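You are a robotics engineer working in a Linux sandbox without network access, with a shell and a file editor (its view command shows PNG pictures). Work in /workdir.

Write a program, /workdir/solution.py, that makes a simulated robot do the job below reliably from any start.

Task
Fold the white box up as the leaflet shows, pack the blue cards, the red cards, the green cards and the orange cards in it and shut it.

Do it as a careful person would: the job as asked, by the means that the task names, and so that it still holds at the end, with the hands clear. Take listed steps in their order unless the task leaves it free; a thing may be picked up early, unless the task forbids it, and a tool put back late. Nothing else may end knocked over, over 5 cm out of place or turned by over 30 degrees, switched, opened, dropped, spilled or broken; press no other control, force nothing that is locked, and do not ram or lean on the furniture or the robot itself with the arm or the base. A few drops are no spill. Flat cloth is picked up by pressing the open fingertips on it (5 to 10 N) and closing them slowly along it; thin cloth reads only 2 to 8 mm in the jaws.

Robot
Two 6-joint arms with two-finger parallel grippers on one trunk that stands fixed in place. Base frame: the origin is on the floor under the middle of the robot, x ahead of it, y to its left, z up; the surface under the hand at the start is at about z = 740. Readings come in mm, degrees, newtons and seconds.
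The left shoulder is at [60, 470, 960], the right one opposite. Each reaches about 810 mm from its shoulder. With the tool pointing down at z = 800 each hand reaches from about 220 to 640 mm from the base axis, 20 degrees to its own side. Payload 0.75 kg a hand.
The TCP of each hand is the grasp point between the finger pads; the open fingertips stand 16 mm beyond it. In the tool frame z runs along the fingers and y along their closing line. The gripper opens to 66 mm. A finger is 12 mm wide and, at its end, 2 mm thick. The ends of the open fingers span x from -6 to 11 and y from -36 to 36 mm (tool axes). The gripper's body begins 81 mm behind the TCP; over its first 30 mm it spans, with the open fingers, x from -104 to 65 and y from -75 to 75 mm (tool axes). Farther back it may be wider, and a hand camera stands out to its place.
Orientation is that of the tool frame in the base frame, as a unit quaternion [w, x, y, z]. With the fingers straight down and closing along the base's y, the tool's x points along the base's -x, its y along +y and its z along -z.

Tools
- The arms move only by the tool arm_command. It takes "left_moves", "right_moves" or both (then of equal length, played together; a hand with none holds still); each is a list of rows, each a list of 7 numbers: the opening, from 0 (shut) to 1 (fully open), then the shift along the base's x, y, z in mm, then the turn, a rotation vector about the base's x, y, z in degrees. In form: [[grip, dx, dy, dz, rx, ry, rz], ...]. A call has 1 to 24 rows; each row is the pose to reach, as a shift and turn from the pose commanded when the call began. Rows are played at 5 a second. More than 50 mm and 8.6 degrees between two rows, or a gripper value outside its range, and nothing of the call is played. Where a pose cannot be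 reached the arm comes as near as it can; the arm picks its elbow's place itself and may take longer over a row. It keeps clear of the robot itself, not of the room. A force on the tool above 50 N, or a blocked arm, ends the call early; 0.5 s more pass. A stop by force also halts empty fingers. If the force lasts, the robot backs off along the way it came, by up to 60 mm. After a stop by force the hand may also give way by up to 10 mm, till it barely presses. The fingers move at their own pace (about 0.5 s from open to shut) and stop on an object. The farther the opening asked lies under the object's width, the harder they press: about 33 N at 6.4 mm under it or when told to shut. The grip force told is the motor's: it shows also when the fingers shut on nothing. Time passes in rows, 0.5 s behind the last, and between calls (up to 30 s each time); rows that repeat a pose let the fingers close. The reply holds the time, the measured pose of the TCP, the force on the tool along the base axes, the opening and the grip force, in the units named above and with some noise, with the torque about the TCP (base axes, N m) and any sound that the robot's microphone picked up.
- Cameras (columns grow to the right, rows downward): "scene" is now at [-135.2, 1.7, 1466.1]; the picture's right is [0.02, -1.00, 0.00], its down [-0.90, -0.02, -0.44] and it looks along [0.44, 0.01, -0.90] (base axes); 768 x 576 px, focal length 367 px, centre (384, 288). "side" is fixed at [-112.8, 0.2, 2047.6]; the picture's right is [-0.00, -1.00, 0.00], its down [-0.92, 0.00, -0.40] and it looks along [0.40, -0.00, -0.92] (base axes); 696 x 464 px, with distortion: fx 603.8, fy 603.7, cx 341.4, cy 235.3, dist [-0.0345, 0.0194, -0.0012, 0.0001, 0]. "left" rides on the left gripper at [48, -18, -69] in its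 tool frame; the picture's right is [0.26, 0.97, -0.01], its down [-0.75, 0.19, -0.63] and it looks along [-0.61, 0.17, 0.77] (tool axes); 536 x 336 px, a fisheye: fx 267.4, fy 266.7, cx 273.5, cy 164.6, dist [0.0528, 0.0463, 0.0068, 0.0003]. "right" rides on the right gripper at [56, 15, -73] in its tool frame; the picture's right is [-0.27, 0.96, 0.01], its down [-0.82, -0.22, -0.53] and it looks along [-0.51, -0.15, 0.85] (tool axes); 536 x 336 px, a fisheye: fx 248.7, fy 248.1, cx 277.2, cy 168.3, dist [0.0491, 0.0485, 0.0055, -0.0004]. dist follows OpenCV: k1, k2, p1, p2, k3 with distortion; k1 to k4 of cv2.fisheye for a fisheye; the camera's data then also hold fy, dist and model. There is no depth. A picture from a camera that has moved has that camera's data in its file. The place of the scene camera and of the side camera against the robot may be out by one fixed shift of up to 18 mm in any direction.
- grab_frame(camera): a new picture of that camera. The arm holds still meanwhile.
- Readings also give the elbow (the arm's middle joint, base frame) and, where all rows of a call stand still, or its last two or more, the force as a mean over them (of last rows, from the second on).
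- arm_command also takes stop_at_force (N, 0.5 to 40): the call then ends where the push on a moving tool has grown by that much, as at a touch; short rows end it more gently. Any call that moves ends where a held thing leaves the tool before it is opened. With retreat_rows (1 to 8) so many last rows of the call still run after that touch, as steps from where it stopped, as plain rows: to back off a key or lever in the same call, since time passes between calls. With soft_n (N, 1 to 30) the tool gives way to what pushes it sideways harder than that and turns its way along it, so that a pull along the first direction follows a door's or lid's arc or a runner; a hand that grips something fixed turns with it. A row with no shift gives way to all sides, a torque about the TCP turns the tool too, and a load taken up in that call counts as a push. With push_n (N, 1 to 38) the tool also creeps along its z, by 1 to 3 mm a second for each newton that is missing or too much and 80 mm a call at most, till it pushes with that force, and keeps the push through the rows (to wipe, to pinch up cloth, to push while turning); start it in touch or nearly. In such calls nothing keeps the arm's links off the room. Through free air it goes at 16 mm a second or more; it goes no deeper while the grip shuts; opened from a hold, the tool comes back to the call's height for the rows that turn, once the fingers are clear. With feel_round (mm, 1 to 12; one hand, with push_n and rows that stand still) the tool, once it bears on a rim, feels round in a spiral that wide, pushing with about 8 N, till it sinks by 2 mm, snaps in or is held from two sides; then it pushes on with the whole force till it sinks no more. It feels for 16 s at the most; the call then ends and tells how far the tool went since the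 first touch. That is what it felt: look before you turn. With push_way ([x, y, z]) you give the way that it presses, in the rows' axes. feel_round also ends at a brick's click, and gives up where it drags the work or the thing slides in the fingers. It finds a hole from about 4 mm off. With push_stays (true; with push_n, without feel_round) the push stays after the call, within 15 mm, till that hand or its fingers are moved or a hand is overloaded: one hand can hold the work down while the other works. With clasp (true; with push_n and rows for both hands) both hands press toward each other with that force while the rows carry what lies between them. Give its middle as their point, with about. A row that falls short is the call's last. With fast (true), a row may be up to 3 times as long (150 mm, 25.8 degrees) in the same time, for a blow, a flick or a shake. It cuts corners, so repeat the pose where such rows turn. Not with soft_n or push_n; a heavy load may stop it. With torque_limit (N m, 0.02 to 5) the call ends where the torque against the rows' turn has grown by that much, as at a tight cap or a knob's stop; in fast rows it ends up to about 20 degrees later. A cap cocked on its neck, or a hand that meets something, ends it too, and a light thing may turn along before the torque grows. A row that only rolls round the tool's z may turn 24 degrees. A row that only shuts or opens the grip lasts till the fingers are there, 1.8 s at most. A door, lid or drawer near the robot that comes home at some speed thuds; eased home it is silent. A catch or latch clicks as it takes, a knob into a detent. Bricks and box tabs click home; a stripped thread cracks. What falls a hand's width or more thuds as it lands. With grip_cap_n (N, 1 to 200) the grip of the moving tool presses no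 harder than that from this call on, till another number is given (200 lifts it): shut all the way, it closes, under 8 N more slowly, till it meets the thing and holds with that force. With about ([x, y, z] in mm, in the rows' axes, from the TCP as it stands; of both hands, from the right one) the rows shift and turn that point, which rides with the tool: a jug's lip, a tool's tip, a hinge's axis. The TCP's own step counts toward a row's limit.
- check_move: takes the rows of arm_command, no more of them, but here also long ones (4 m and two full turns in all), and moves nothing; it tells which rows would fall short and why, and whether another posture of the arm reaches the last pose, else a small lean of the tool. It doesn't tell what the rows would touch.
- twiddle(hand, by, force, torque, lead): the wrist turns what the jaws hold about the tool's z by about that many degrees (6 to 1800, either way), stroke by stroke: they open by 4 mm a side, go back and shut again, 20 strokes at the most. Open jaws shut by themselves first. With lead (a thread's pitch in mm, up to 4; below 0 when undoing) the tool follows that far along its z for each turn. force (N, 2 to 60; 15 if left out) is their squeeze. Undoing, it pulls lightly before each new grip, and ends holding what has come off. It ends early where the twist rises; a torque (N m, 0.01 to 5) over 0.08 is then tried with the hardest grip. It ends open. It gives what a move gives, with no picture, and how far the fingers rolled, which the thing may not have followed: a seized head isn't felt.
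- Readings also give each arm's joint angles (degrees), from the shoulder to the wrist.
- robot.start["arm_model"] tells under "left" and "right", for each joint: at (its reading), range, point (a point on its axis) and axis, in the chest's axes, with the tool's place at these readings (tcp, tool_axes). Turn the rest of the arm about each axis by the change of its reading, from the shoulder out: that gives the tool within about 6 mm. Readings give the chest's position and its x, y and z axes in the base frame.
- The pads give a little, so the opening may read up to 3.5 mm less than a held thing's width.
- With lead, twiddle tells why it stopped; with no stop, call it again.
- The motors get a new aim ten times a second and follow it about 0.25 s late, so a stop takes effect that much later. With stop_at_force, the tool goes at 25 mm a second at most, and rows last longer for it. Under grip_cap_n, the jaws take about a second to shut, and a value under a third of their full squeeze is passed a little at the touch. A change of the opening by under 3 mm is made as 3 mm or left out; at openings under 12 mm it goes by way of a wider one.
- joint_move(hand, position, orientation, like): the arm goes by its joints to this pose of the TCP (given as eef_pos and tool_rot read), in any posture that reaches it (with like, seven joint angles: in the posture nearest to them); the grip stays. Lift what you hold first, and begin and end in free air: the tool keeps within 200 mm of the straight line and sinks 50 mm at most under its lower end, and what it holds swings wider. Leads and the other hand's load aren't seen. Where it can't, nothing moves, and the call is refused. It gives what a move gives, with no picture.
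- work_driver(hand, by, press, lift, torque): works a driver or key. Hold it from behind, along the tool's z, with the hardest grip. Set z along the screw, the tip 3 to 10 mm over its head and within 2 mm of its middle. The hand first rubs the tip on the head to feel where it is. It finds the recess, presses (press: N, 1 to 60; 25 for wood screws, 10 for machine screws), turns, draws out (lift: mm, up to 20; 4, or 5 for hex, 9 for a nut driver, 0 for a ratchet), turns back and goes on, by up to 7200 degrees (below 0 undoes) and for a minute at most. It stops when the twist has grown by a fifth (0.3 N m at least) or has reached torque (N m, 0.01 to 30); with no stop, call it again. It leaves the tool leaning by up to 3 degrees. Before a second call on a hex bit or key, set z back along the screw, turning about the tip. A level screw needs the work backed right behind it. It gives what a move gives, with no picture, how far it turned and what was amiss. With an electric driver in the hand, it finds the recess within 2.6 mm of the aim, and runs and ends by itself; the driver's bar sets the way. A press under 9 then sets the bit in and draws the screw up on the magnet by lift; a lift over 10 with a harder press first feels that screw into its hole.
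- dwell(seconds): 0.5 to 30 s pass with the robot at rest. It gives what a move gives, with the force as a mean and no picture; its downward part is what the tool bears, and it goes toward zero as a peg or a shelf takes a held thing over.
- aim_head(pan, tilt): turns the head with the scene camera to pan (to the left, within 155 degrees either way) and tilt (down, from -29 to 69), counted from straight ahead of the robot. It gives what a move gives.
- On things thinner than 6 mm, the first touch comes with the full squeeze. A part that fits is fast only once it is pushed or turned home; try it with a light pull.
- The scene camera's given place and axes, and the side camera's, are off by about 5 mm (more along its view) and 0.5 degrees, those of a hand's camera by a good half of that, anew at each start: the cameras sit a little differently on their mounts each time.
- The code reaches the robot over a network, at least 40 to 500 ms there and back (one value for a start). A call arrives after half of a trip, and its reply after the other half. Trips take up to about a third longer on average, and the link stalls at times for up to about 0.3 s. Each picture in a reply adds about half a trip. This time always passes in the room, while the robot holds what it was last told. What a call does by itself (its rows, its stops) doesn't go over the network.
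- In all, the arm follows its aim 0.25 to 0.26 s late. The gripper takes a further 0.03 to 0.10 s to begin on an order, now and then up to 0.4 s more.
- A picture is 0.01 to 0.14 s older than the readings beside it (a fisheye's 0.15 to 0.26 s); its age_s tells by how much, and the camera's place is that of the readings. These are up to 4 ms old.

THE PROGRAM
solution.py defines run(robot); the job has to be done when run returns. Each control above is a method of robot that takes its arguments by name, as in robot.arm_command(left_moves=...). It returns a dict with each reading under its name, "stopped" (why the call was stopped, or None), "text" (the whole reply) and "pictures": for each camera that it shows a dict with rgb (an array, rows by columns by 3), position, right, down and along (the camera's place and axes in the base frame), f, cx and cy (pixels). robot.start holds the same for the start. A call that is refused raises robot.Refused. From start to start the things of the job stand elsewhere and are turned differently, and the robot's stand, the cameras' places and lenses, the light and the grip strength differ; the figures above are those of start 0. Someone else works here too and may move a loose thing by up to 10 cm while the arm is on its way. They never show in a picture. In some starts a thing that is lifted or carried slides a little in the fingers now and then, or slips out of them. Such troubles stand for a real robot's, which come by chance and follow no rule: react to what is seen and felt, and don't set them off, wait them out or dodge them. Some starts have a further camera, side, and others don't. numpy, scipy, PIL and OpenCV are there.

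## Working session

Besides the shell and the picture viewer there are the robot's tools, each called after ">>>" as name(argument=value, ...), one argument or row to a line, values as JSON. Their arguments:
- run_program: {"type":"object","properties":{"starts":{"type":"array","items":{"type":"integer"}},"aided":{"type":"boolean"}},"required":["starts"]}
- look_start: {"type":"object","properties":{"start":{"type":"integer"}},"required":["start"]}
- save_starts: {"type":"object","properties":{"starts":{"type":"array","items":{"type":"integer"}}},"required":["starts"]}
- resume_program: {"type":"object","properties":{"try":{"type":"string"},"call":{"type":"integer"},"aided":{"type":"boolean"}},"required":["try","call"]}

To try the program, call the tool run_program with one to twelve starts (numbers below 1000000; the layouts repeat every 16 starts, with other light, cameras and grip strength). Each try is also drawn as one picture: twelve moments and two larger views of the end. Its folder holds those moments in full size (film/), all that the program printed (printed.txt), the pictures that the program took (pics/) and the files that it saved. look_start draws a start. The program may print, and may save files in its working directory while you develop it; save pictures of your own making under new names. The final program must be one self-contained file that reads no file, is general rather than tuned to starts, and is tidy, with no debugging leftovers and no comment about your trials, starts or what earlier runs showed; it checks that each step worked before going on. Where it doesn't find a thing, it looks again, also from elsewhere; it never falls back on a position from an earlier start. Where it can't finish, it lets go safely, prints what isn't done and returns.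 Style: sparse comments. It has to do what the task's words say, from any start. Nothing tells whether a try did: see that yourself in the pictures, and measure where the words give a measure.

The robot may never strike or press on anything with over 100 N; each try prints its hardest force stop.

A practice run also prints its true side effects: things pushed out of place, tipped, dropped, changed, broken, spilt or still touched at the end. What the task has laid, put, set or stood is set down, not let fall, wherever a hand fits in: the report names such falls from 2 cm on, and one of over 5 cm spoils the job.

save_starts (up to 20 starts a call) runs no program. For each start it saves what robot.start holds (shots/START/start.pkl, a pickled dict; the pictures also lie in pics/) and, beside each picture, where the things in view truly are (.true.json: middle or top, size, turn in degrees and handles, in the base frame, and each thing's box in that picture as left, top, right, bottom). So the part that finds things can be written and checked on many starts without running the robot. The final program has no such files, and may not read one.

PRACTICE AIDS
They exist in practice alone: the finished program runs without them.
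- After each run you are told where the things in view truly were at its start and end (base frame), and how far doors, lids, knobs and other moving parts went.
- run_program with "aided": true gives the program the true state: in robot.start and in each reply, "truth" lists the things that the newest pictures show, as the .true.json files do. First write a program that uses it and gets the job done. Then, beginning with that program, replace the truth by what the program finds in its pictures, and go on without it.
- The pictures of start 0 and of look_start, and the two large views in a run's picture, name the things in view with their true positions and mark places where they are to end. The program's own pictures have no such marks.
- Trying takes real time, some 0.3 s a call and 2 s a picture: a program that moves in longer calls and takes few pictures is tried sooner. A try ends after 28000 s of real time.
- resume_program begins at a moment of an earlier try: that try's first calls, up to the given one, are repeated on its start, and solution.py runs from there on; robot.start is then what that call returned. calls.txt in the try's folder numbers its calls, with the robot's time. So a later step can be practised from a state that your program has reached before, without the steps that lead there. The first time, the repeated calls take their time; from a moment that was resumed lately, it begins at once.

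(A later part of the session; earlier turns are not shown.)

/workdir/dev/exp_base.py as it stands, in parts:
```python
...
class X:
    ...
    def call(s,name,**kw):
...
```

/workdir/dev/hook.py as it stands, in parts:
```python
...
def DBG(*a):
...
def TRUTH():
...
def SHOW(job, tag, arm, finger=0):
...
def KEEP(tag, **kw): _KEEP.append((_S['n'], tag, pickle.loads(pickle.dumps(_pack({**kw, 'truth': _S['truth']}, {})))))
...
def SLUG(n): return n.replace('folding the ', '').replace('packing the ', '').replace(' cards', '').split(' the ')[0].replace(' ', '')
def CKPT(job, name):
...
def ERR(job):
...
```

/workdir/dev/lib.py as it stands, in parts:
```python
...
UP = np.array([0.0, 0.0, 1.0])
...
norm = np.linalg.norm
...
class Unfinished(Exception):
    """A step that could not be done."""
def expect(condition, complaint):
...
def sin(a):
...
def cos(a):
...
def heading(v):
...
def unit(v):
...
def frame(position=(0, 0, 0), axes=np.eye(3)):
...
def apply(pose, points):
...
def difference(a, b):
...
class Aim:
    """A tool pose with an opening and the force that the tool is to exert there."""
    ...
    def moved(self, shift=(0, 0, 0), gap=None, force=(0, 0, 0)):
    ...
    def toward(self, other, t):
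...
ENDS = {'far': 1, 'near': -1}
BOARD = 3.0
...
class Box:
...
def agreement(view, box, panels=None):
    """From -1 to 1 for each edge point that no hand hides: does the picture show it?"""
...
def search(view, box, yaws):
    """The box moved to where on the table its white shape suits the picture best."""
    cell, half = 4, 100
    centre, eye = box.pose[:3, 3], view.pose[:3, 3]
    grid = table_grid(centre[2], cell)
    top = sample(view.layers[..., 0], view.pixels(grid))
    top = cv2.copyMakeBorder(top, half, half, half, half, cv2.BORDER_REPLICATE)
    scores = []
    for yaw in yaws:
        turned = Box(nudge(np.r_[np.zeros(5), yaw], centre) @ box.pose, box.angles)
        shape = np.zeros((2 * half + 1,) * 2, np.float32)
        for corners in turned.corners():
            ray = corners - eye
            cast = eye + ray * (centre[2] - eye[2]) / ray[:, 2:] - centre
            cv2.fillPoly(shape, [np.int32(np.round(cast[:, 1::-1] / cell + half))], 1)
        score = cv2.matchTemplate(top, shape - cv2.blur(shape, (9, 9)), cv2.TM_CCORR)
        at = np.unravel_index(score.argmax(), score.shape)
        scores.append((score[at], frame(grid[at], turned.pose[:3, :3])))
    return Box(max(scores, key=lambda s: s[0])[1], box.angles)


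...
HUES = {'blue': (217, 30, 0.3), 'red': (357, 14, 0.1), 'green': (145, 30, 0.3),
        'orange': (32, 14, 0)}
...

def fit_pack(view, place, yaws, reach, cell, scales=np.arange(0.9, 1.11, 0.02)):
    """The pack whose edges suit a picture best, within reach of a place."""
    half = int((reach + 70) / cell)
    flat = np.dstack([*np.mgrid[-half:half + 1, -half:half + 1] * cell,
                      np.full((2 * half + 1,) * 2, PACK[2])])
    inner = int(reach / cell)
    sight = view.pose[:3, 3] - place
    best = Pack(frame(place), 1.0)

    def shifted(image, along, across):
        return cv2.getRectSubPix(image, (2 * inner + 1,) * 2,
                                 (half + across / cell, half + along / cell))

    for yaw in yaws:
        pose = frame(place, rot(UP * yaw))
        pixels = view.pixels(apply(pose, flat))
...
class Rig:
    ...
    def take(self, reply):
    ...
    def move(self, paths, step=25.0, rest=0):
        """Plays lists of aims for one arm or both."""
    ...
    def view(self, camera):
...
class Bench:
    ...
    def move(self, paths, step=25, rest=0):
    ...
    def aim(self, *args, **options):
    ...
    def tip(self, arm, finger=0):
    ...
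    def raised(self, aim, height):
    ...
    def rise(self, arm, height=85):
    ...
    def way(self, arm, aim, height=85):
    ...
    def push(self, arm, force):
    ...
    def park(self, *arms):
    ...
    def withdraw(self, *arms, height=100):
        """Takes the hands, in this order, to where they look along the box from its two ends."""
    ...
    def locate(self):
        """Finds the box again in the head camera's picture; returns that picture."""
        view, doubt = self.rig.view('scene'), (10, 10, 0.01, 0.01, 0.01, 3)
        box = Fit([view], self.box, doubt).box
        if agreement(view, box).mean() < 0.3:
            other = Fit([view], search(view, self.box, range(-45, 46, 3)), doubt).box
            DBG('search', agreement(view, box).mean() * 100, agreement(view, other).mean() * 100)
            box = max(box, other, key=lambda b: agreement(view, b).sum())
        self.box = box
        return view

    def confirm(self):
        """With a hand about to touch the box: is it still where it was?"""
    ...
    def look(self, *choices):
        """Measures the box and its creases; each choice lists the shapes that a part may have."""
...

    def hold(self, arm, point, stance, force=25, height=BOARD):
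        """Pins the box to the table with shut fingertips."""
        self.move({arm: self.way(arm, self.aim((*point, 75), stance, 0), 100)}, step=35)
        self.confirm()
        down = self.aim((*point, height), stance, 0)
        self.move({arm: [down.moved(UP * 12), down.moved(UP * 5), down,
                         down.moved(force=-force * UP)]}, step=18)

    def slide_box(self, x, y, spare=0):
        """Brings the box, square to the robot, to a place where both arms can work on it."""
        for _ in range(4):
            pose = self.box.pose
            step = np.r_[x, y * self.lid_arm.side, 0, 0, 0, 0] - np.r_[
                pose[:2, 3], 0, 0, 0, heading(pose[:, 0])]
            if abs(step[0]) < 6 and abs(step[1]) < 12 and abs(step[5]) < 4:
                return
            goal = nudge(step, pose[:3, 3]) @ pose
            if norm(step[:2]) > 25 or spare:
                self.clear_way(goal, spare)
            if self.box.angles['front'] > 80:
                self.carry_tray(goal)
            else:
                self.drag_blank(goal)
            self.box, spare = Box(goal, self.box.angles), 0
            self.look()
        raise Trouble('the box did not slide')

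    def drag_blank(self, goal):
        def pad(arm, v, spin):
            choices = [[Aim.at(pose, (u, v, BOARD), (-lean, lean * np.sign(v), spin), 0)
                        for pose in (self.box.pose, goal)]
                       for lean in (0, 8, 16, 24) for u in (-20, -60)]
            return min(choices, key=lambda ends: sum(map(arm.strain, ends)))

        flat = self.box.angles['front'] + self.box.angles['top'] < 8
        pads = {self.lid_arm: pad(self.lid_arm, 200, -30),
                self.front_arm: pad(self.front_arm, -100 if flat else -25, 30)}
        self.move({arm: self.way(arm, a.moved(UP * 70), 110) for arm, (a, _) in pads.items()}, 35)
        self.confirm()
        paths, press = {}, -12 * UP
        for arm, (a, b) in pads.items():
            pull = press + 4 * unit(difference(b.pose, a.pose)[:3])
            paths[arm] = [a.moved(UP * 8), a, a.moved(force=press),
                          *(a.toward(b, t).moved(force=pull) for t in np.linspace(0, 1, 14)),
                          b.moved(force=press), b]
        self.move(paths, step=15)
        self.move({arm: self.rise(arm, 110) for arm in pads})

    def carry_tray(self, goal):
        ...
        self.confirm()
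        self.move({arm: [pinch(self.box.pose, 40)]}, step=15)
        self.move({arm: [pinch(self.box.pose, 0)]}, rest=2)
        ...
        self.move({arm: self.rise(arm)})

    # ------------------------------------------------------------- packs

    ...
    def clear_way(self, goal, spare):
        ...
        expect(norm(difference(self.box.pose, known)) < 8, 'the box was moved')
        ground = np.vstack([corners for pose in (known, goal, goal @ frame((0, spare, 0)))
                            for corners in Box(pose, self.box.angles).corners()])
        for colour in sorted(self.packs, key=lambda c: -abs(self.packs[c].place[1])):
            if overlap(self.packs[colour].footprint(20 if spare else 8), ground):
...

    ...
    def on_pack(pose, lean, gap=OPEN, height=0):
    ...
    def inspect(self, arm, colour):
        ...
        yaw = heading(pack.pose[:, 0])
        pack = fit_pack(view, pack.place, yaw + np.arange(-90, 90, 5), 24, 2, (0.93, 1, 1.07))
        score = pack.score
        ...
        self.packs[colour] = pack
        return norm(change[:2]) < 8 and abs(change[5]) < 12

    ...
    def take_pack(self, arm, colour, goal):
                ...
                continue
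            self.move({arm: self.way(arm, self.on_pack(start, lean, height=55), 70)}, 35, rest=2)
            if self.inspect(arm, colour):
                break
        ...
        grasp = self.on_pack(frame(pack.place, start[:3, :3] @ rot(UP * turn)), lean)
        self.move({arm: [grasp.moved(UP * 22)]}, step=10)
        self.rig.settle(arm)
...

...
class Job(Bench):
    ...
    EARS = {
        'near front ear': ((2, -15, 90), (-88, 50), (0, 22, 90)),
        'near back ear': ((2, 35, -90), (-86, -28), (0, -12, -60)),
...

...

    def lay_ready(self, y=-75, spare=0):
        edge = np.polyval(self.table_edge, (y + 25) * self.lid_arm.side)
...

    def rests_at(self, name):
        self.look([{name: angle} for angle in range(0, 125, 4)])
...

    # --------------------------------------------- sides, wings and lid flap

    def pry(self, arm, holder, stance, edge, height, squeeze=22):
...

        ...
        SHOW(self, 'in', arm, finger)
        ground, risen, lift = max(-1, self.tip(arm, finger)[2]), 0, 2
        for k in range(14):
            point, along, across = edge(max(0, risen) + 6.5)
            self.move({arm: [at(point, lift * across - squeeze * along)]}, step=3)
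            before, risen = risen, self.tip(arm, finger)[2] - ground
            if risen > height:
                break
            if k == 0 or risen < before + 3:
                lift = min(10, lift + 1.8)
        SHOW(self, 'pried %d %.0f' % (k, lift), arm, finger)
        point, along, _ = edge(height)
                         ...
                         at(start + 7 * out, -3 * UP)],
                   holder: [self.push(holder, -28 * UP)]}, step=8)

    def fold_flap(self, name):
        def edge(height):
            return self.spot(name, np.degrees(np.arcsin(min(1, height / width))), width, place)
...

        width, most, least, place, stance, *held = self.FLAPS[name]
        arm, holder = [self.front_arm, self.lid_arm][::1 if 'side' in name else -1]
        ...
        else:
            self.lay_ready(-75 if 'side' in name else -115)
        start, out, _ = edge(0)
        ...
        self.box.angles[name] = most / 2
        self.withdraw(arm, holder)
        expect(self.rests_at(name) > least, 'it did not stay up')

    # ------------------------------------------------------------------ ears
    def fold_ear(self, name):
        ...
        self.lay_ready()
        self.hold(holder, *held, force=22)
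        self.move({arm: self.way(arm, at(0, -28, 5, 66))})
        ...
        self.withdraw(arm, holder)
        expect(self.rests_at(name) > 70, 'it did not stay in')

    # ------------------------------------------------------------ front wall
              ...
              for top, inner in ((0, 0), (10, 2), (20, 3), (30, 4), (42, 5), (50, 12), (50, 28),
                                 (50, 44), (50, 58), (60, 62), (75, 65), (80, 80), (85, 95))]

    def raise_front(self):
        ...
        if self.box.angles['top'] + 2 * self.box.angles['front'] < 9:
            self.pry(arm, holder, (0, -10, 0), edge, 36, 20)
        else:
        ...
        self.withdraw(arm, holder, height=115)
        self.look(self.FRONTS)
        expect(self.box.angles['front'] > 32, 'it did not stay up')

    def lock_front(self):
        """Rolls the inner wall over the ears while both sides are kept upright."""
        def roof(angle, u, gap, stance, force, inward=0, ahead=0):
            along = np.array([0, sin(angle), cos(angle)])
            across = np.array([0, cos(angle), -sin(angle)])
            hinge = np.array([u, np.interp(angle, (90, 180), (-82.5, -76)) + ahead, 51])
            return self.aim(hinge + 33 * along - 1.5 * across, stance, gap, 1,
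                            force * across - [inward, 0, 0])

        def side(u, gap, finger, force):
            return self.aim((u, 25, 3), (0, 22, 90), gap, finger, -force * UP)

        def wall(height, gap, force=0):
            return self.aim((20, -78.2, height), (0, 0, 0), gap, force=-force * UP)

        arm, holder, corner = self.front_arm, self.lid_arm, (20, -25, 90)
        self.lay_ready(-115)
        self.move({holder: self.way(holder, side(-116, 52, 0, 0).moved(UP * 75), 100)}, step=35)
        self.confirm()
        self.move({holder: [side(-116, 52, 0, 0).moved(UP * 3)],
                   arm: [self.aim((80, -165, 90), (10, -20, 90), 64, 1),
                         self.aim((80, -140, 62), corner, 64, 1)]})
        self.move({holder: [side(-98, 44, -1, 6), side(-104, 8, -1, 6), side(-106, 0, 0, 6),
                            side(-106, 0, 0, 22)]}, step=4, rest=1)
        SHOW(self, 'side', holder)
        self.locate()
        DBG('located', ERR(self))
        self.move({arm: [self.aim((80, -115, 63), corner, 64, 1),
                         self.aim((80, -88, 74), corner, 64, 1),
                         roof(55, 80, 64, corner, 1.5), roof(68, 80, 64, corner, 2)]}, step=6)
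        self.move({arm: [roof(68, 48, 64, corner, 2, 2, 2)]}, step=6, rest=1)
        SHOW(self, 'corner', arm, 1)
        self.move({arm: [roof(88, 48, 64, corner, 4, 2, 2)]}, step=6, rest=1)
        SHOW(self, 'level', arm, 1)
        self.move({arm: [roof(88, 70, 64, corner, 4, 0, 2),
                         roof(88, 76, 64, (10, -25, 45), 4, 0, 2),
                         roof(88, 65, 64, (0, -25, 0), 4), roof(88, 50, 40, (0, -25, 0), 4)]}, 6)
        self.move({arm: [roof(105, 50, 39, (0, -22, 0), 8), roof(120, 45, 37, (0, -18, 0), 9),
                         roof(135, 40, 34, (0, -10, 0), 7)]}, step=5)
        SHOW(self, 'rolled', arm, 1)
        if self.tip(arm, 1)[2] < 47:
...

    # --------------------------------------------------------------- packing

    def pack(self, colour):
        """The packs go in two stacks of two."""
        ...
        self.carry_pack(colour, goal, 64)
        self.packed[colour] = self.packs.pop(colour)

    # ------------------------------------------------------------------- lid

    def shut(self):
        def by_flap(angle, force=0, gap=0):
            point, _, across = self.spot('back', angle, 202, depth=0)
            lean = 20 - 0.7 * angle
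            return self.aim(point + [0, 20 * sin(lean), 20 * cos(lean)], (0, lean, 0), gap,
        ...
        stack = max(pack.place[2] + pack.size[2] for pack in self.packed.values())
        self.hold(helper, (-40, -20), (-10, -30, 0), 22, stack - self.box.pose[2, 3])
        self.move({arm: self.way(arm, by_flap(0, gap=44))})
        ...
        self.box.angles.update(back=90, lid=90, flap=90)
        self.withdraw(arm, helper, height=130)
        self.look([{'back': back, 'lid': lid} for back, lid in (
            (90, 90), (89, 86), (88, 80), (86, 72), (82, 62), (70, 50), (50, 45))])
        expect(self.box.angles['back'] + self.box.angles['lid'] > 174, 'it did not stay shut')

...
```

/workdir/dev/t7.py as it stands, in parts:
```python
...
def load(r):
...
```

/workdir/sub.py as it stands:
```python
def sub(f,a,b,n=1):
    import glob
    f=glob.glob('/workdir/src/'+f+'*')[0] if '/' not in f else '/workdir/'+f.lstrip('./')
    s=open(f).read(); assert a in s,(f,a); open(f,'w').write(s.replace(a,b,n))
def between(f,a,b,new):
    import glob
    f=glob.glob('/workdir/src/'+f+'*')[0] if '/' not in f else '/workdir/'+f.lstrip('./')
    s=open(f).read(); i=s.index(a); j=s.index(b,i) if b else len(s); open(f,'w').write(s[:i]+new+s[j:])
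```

```bash
cd /workdir && python3 - <<'E'
from sub import *
# locate
sub('d_',"""        if agreement(view, box).mean() < 0.3:
""","""        if agreement(view, box).mean() < 0.3 or norm(difference(box.pose, self.box.pose)) > 10:
""")
sub('d_',"""            DBG('search', agreement(view, box).mean() * 100, agreement(view, other).mean() * 100)
""","")
between('d_','    def hold(self','    def slide_box','''    def hold(self, arm, point, stance, gap=0, force=28, height=BOARD):
        """Pins the box to the table; fingertips set apart also keep it from turning."""
        self.move({arm: self.way(arm, self.aim((*point, 75), stance, gap), 100)}, step=35)
        self.confirm()
        down = self.aim((*point, height), stance, gap)
        self.move({arm: [down.moved(UP * 12), down.moved(UP * 5), down,
                         down.moved(force=-force * UP)]}, step=18)

''')
sub('d_',"""            if self.box.angles['front'] > 80:
                self.carry_tray(goal)
            else:
                self.drag_blank(goal)
""","""            if self.box.angles['front'] > 80:
                self.slide_by_wall(self.front_arm, (-30, -78.2, 22), (-15, 0, 0), goal)
            elif self.box.angles['near side'] > 50:
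                self.slide_by_wall(self.lid_arm, (-106.5, 15, 16), (0, 22, 90), goal, splay=10)
            else:
                self.slide_by_ends(goal)
""")
between('d_','    def drag_blank','    # ------------------------------------------------------------- packs','''    def slide_by_ends(self, goal):
        """Slides the flat blank along between two fingertips that press on its ends."""
        def ends(arm, s):
            choices = [[Aim.at(pose, (0, 70.7 + 253.8 * s, 0), (-lean, 12 * s, 0), 64, s)
                        for pose in (self.box.pose, goal)] for lean in (0, 8, 16, 24)]
            return min(choices, key=lambda aims: sum(map(arm.strain, aims)))

        hovers, slides = {}, {}
        for arm, s in (self.lid_arm, 1), (self.front_arm, -1):
            (a, b), out = ends(arm, s), s * self.box.pose[:3, 1]
            clasp, pull = -6 * UP - 5 * out, 3 * unit(difference(b.pose, a.pose)[:3])
            hovers[arm] = self.way(arm, a.moved(8 * out + 60 * UP), 110)
            slides[arm] = [a.moved(8 * out + 8 * UP), a.moved(7 * out, force=-5 * UP),
                           a.moved(force=-6 * UP), a.moved(force=clasp),
                           *(a.toward(b, t).moved(force=clasp + pull)
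                             for t in np.linspace(0, 1, 14)),
                           b.moved(force=clasp), b.moved(8 * out)]
        self.move(hovers, step=35)
        self.confirm()
        self.move(slides, step=15)
        self.move({arm: self.rise(arm, 110) for arm in slides})

    def slide_by_wall(self, arm, point, stance, goal, splay=0):
        def straddle(pose):
            return Aim.at(pose, np.subtract(point, (splay, 0, 0)), stance, 40 + splay)

        self.move({arm: self.way(arm, self.raised(straddle(self.box.pose), 72), 100)}, step=35)
        self.confirm()
        self.move({arm: [straddle(self.box.pose)]}, step=15)
        self.move({arm: [Aim.at(self.box.pose, point, stance, 0)]}, step=4, rest=2)
        expect(0.7 < arm.gap < 13, 'the wall is not between the fingers')
        self.move({arm: [Aim.at(goal, point, stance, 0)]}, step=12)
        self.move({arm: [straddle(goal)]}, step=4, rest=2)
        self.move({arm: self.rise(arm)})

''')
sub('d_',"""        ground = np.vstack([corners for pose in (known, goal, goal @ frame((0, spare, 0)))
                            for corners in Box(pose, self.box.angles).corners()])
""","""        shape = np.vstack(Box(np.eye(4), self.box.angles).corners())
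        if self.box.angles['near side'] <= 50:
            shape = np.vstack([shape, (0, -197, 0), (0, 338, 0)])
        ground = np.vstack([apply(pose, shape)
                            for pose in (known, goal, goal @ frame((0, spare, 0)))])
""")
# inspect
sub('d_',"""            self.move({arm: self.way(arm, self.on_pack(start, lean, height=55), 70)}, 35, rest=2)
""","""            hover = self.on_pack(start @ frame((-25 - lean, 0, 0)), lean, height=55)
            self.move({arm: self.way(arm, hover, 70)}, step=35, rest=2)
""")
sub('d_',"return norm(change[:2]) < 8 and abs(change[5]) < 12","return norm(change[:2]) < 12 and abs(change[5]) < 15")
sub('d_',"self.move({arm: [grasp.moved(UP * 22)]}, step=10)","self.move({arm: [grasp.moved(UP * 45), grasp.moved(UP * 22)]}, step=12)")
sub('b_y',"""            at = np.unravel_index(score.argmax(), score.shape)
            if score[at] > best.score""","""            score -= stray
            at = np.unravel_index(score.argmax(), score.shape)
            if score[at] > best.score""")
sub('b_y',"""    sight = view.pose[:3, 3] - place
""","""    stray = pull * cell * np.hypot(*np.mgrid[-inner:inner + 1, -inner:inner + 1])
    sight = view.pose[:3, 3] - place
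""")
sub('b_y',"scales=np.arange(0.9, 1.11, 0.02)):","scales=np.arange(0.9, 1.11, 0.02), pull=0):")
sub('d_',"pack = fit_pack(view, pack.place, yaw + np.arange(-90, 90, 5), 24, 2, (0.93, 1, 1.07))","pack = fit_pack(view, pack.place, yaw + np.arange(-90, 90, 5), 24, 2, (0.93, 1, 1.07), 0.01)")
E
cat > dev/t22.py <<'E'
import sys,time; sys.path.insert(0,'dev')
from t7 import *
for r in sys.argv[1:]:
  for d in sorted(glob.glob(f'runs/{r}*')):
    R,K=load(d[5:]); out=[]
    for n,tag,k in K:
        if tag=='cal': t=k['truth']['white box']; d0=k['box'].pose[:2,3]-t['centre'][:2]
        if tag=='inspect':
            v,p=k['view'],k['pack']; t=k['truth'][k['colour']+' cards']; c=np.r_[t['centre'][:2]+d0,p.place[2]]
            q=[fit_pack(v,c,heading(p.pose[:,0])+np.arange(-90,90,5),24,2,(.93,1,1.07),pull) for pull in (0,.01)]
            out.append('%d:%d/%.1f %d/%.1f'%(n,*[x for a in q for x in (norm(a.place-c),a.score)]))
    print(d[5:],' | '.join(out))
E
./build all; python3 dev/t22.py 041
```

```text
041_start1 38:25/1.8 7/1.7 | 40:5/1.6 5/1.5 | 42:25/1.8 5/1.6 | 44:5/1.6 5/1.5 | 46:25/1.8 5/1.6 | 48:5/1.6 5/1.5
041_start11 38:8/1.4 0/1.4 | 40:4/2.0 4/2.0 | 42:8/1.5 2/1.4 | 44:4/2.0 4/1.9 | 46:8/1.5 2/1.4 | 48:4/2.0 4/2.0 | 54:8/1.5 2/1.4 | 71:2/1.8 2/1.8
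041_start16 38:4/2.0 4/1.9 | 52:4/1.8 4/1.8
041_start4 38:1/1.8 1/1.8
```

```bash
cd /workdir && python3 - <<'E'
from sub import *
between('e_',"        'near front ear': ((2","    def lay_ready",'''        'near front ear': ((2, -15, 90), (-58, 50), (0, 22, 90)),
        'near back ear': ((2, 35, -90), (-56, -28), (0, -12, -90)),
        'far front ear': ((0, -25, 90), (60, 50), (0, 32, 90)),
        'far back ear': ((-12, 38, -90), (60, -25), (0, -18, -90)),
    }

    def steps(self):
        """Each step: what it is, how it is done, how it is checked, and what these two take."""
        def folds(action, names):
            return [(f'folding the {name}', action, self.is_folded, name) for name in names]

        return [('finding the box', self.calibrate, None),
                ('laying the box ready', self.lay_ready, None, -75, 30),
                *folds(self.fold_flap, ('far side', 'near side')),
                *folds(self.fold_ear, self.EARS),
                ('raising the front wall', self.raise_front, self.is_raised),
                ('locking the inner wall', self.lock_front, self.is_locked),
                *folds(self.fold_flap, ('far wing', 'near wing', 'flap')),
                *((f'packing the {colour} cards', self.pack, self.is_packed, colour)
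                  for colour in HUES),
                ('shutting the lid', self.shut, self.is_shut)]

    def insist(self, what, action, check, *args, tries=5):
        def attempt(call, *args):
            try:
                return call(*args) in (None, True)
            except Trouble as trouble:
                print(f'{what}: {trouble}')
                DBG('TROUBLE', what, trouble, TRUTH())
                if call != self.let_go:
                    attempt(self.let_go)
                return False

        for _ in range(tries):
            smooth = attempt(action, *args)
            if attempt(check, *args) if check else smooth:
                CKPT(self, what)
                return
            DBG('AGAIN', what)
        raise Unfinished(what)

''')
between('e_','    def rests_at','    # --------------------------------------------- sides','''    def is_folded(self, name):
        self.look([{name: angle} for angle in range(0, 125, 4)])
        return self.box.angles[name] > (self.FLAPS[name][2] if name in self.FLAPS else 70)

''')
sub('e_',"""        ground, risen, lift = max(-1, self.tip(arm, finger)[2]), 0, 2
""","""        first, risen, lift = self.tip(arm, finger), 0, 2
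""")
sub('e_',"""            before, risen = risen, self.tip(arm, finger)[2] - ground
            if risen > height:
                break
            if k == 0 or risen < before + 3:
                lift = min(10, lift + 1.8)
""","""            tip = self.tip(arm, finger)
            before, risen = risen, tip[2] - max(-1, first[2])
            if risen > height or (first - tip) @ out > 18:
                break
            if k == 0 or risen < before + 3:
                lift = min(13, lift + 1.8)
""")
sub('e_',"""                   holder: [self.push(holder, -28 * UP)]}, step=8)
""","""                   holder: [self.push(holder, -28 * UP)]}, step=8)
        self.locate()
        DBG('located', ERR(self))
""")
sub('e_',"""        self.withdraw(arm, holder)
        expect(self.rests_at(name) > least, 'it did not stay up')
""","""        self.withdraw(arm, holder)
""")
sub('e_',"width, most, least, place, stance, *held","width, most, _, place, stance, *held")
sub('e_',"self.hold(holder, *held, force=22)","self.hold(holder, *held, gap=60, force=30)")
sub('e_',"""        expect(self.rests_at(name) > 70, 'it did not stay in')
""","")
sub('e_',"edge, 36, 20)","edge, 43, 23)")
sub('e_',"""        self.look(self.FRONTS)
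        expect(self.box.angles['front'] > 32, 'it did not stay up')
""","""
    def is_raised(self):
        self.look(self.FRONTS)
        return self.box.angles['front'] > 32
""")
between('e_','    def lock_front','    # --------------------------------------------------------------- packing','''    def lock_front(self):
        """Rolls the inner wall over the ears while both sides are kept upright."""
        def side(u, gap, finger, force):
            return self.aim((u, 25, 3), (0, 22, 90), gap, finger, -force * UP)

        arm, holder = self.front_arm, self.lid_arm
        self.lay_ready(-125)
        self.move({holder: self.way(holder, side(-116, 52, 0, 0).moved(UP * 75), 100)}, step=35)
        self.confirm()
        self.move({holder: [side(-116, 52, 0, 0).moved(UP * 3)],
                   arm: [self.aim((76, -165, 90), (14, -22, 90), 64, 1)]})
        self.move({holder: [side(-98, 44, -1, 6), side(-104, 8, -1, 6), side(-106, 0, 0, 6),
                            side(-106, 0, 0, 28)]}, step=4, rest=1)
        SHOW(self, 'side', holder)
        self.locate()
        DBG('located', ERR(self))
        if self.lay_over_ears(arm) and self.roll_in(arm):
            self.press_home(arm)
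        self.move({arm: [arm.aim.moved(gap=max(50, arm.aim.gap))], holder: [holder.aim.moved()]},
                  rest=3)
        self.move({holder: [side(-106, 14, 0, 0).moved(UP * 2)]}, rest=1)
        self.move({holder: [side(-106, 14, 0, 0).moved(UP * 14),
                            side(-114, 48, 0, 0).moved(UP * 20)]}, step=6, rest=1)
        self.withdraw(arm, holder, height=115)

    def lay_over_ears(self, arm):
        """One finger pushes the far side upright while the other lays the inner wall level."""
        def roof(angle, u, force, inward=0, stance=None):
            along = np.array([0, sin(angle), cos(angle)])
            across = np.array([0, cos(angle), -sin(angle)])
            return self.aim((u, -81, 51) + 27 * along - 1.5 * across, stance or corner, 64, 1,
                            force * across - [inward, 0, 0])

        corner = (27, -25, 90)
        self.move({arm: [self.aim((76, -140, 62), corner, 64, 1)]})
        self.move({arm: [self.aim((76, -115, 63), corner, 64, 1),
                         self.aim((76, -88, 70), corner, 64, 1),
                         roof(55, 76, 1.5), roof(66, 76, 2)]}, step=6)
        for inward in (3.5, 7):
            self.move({arm: [roof(66, 49, 1.5, inward)]}, step=6, rest=1)
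            SHOW(self, 'corner', arm, -1)
            self.move({arm: [roof(88, 49, 4.5, 3)]}, step=6, rest=1)
            SHOW(self, 'level', arm, 1)
            if self.tip(arm, 1)[2] < 63:
                self.move({arm: [roof(88, 66, 4.5), roof(88, 74, 4.5, 0, (13, -25, 45)),
                                 roof(88, 62, 4.5, 0, (0, -25, 0))]}, step=6)
                return True
        return False

    def roll_in(self, arm):
        """One finger backs the front wall while the other turns the inner wall down onto it."""
        def roll(angle, u, lean, force):
            v = np.interp(angle, (90, 180), (-82.5, -76)) + 33 * sin(angle) - 1.5 * cos(angle)
            return self.aim((u, v, 51 + 33 * cos(angle) + 1.5 * sin(angle)), (0, -lean, 0),
                            (v + 83.5) / cos(lean), 1, (0, 2, -force))

        self.move({arm: [roll(88, 45, 25, 4)]}, step=6, rest=2)
        SHOW(self, 'backed', arm, 1)
        self.move({arm: [roll(105, 45, 22, 8), roll(120, 42, 18, 9), roll(135, 38, 10, 6)]}, 4, 1)
        SHOW(self, 'rolled', arm, 1)
        if self.tip(arm, 1)[2] > 42:
            return False
        self.move({arm: [self.aim((20, -84, 6), (0, 0, 0), 34, -1, -3 * UP)]}, step=5)
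        self.move({arm: [self.aim((20, -84, 6), (0, 0, 0), gap, -1)
                         for gap in np.repeat((28, 22, 16, 10), 3)]})
        self.move({arm: [self.aim((20, -78.2, 6), (0, 0, 0), 0)]}, step=3, rest=2)
        SHOW(self, 'flat', arm)
        return 5 < arm.gap < 11

    def press_home(self, arm):
        """Pinches the double wall and pushes it down till the tabs click into their slots."""
        def wall(height, gap, force=0):
            return self.aim((20, -78.2, height), (0, 0, 0), gap, force=-force * UP)

        self.move({arm: [wall(6, 14)]}, rest=2)
        self.move({arm: [wall(24, 14)]}, step=6)
        self.move({arm: [wall(24, 0)]}, rest=3)
        for force in (15, 24, 30, 35, 39, 43):
            self.move({arm: [wall(21, 0, force)]}, rest=2)
            SHOW(self, 'push %d' % force, arm)
            if self.rig.clicks >= 2:
                break
        self.move({arm: [wall(22, 0)]})
        self.box.angles.update({'front': 90, 'top': 80, 'inner': 100,
                                'near side': 90, 'far side': 90})

    def is_locked(self):
        self.look(self.FRONTS, *([{f'{end} side': a} for a in range(62, 95, 4)] for end in ENDS))
        if self.box.angles['front'] < 80:
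            self.rig.clicks = 0
        return self.rig.clicks > 0

''')
sub('e_',"""                                 (50, 44), (50, 58), (60, 62), (75, 65), (80, 80), (85, 95))]""","""                                 (50, 44), (50, 58), (60, 62), (80, 100))]""")
sub('e_',"""        self.packed[colour] = self.packs.pop(colour)
""","""        self.packed[colour] = self.packs.pop(colour)

    def is_packed(self, colour):
        self.park()
        view = self.locate()
        KEEP('packed', view=view, box=self.box, colour=colour, packed=self.packed)
        return colour in self.packed
""")
sub('e_',"self.hold(helper, (-40, -20), (-10, -30, 0), 22, stack","self.hold(helper, (-40, -20), (-10, -30, 0), 0, 22, stack")
sub('e_',"""        self.withdraw(arm, helper, height=130)
""","""        self.withdraw(arm, helper, height=130)

    def is_shut(self):
""")
sub('e_',"""        expect(self.box.angles['back'] + self.box.angles['lid'] > 174, 'it did not stay shut')""","""        return self.box.angles['back'] + self.box.angles['lid'] > 174""")
sub('./dry',"def insist(s,w,*a,**k): STEP[0]=SLUG(w); ins(s,w,*a,**k)","def insist(s,w,act,chk,*a,**k): STEP[0]=SLUG(w); ins(s,w,act,chk and (lambda *a:(chk(*a),True)[1]),*a,**k)")
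E
./build all && ./dry | cut -c1-170 && EDGE=330 ./dry | grep -E "reach|dry" | cut -c1-170; ./smoke 300
```

```text
35 ['l', 'r'] nearside insist:12>attempt:2>fold_flap:20>pry:8>move:1 {'hands': 13}
36 ['r'] nearside insist:12>attempt:2>fold_flap:20>pry:16>move:1 {'hands': 11}
37 ['r'] nearside insist:12>attempt:2>fold_flap:20>pry:16>move:1 {'hands': 13}
38 ['r'] nearside insist:12>attempt:2>fold_flap:20>pry:16>move:1 {'hands': 14}
39 ['r'] nearside insist:12>attempt:2>fold_flap:20>pry:16>move:1 {'hands': 16}
72 ['l'] farfrontear insist:12>attempt:2>fold_ear:11>hold:5>move:1 {'low': 26}
80 ['l'] farfrontear insist:12>attempt:2>fold_ear:21>withdraw:6>move:1 {'low': 26}
130 ['r'] locking insist:12>attempt:2>lock_front:16>lay_over_ears:10>move:1 {'reach': 588}
131 ['r'] locking insist:12>attempt:2>lock_front:16>lay_over_ears:14>move:1 {'reach': 583}
133 ['r'] locking insist:12>attempt:2>lock_front:16>lay_over_ears:19>move:1 {'reach': 580}
165 ['l'] farwing insist:12>attempt:2>fold_flap:28>withdraw:6>move:1 {'row': 47}
166 ['r'] farwing insist:12>attempt:2>fold_flap:28>withdraw:6>move:1 {'hands': 16}
178 ['r'] nearwing insist:12>attempt:2>fold_flap:18>hold:5>move:1 {'lim': 7}
180 ['l', 'r'] nearwing insist:12>attempt:2>fold_flap:20>pry:8>move:1 {'lim': 7, 'hands': 17}
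181 ['l'] nearwing insist:12>attempt:2>fold_flap:20>pry:16>move:1 {'hands': 9}
182 ['l'] nearwing insist:12>attempt:2>fold_flap:20>pry:16>move:1 {'hands': 9}
183 ['l'] nearwing insist:12>attempt:2>fold_flap:20>pry:16>move:1 {'hands': 11}
184 ['l', 'r'] nearwing insist:12>attempt:2>fold_flap:20>pry:26>move:1 {'lim': 7}
188 ['r'] nearwing insist:12>attempt:2>fold_flap:28>withdraw:6>move:1 {'lim': 7}
193 ['l', 'r'] flap insist:12>attempt:2>fold_flap:20>pry:8>move:1 {'hands': 14}
194 ['l'] flap insist:12>attempt:2>fold_flap:20>pry:16>move:1 {'hands': 14}
195 ['l'] flap insist:12>attempt:2>fold_flap:20>pry:16>move:1 {'hands': 15}
196 ['l'] flap insist:12>attempt:2>fold_flap:20>pry:16>move:1 {'hands': 15}
DONE
dry ok: 279 moves, 769 s
20 ['r'] farside insist:12>attempt:2>fold_flap:20>pry:7>move:1 {'reach': 581}
26 ['l', 'r'] farside insist:12>attempt:2>fold_flap:20>pry:26>move:1 {'reach': 580}
130 ['r'] locking insist:12>attempt:2>lock_front:16>lay_over_ears:10>move:1 {'reach': 599}
131 ['r'] locking insist:12>attempt:2>lock_front:16>lay_over_ears:14>move:1 {'reach': 594}
133 ['r'] locking insist:12>attempt:2>lock_front:16>lay_over_ears:19>move:1 {'reach': 590}
dry ok: 280 moves, 772 s
DONE
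 
409 tuck (-146 -370 223) d(-146 -303 137) F(-1 0 -2) g66.0 | 
410 in (-151 434 226) d(-151 455 154) F(4 -1 2) g66.0 | 
412 shut (-151 434 226) d(-151 457 172) F(4 -1 2) g66.0 | 
417 look [-14, -70, -91] err -38.9 8.4 y-0.4 fs+90 ns+69 back+90 lid+86 flap+90| 
417 == CKPT shutting t=59 | 
418 DONE
```

```bash
cd /workdir && python3 - <<'E'
from sub import *
sub('e_',"corner = (27, -25, 90)","corner = (27, -33, 90)")
sub('e_',"(14, -22, 90)","(14, -25, 90)")
sub('e_',"(13, -25, 45)","(13, -28, 45)")
sub('e_',"self.lay_ready(-125)","self.lay_ready(-130)")
sub('e_',"else -115)","else -125)")
sub('e_',"(60, 50), (0, 32, 90)","(60, 50), (0, 30, 90)")
sub('./dry',"inspect.stack()[3:-3]","inspect.stack()[4:-5]")
E
./build all && ./dry | grep -vE "hands|lim" | cut -c1-170 ; EDGE=330 ./dry | grep -E "reach|dry|lock" | cut -c1-170; MIRROR=-1 ./dry | grep -E "ear|lock|dry"
```

```text
165 ['l'] farwing fold_flap:28>withdraw:6 {'row': 47}
DONE
dry ok: 279 moves, 770 s
20 ['r'] farside fold_flap:20>pry:7 {'reach': 581}
26 ['l', 'r'] farside fold_flap:20>pry:26 {'reach': 580}
71 ['l'] farfrontear fold_ear:11>hold:2 {'reach': 578}
80 ['l'] farfrontear fold_ear:21>withdraw:6 {'reach': 578, 'lim': 7}
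130 ['r'] locking lock_front:16>lay_over_ears:10 {'reach': 583}
131 ['r'] locking lock_front:16>lay_over_ears:14 {'reach': 578}
157 ['l'] farwing fold_flap:20>pry:7 {'reach': 579}
162 ['l', 'r'] farwing fold_flap:20>pry:26 {'reach': 579, 'lim': 7}
dry ok: 280 moves, 772 s
35 ['l', 'r'] nearside fold_flap:20>pry:8 {'hands': 13}
36 ['l'] nearside fold_flap:20>pry:16 {'hands': 11}
37 ['l'] nearside fold_flap:20>pry:16 {'hands': 13}
38 ['l'] nearside fold_flap:20>pry:16 {'hands': 14}
39 ['l'] nearside fold_flap:20>pry:16 {'hands': 16}
178 ['l'] nearwing fold_flap:18>hold:5 {'lim': 7}
180 ['l', 'r'] nearwing fold_flap:20>pry:8 {'lim': 7, 'hands': 17}
181 ['r'] nearwing fold_flap:20>pry:16 {'hands': 9}
182 ['r'] nearwing fold_flap:20>pry:16 {'hands': 9}
183 ['r'] nearwing fold_flap:20>pry:16 {'hands': 11}
184 ['l', 'r'] nearwing fold_flap:20>pry:26 {'lim': 7}
188 ['l'] nearwing fold_flap:28>withdraw:6 {'lim': 7}
dry ok: 280 moves, 771 s
```

```bash
cd /workdir && sed -i 's/step=35/step=30/g; s/step=32/step=30/g' src/d_job.py src/e_steps.py && grep -n "35)" src/d_job.py | head; ./build all && ./dry | grep -vE "hands|lim" | cut -c1-170
```

```text
DONE
dry ok: 279 moves, 775 s
```

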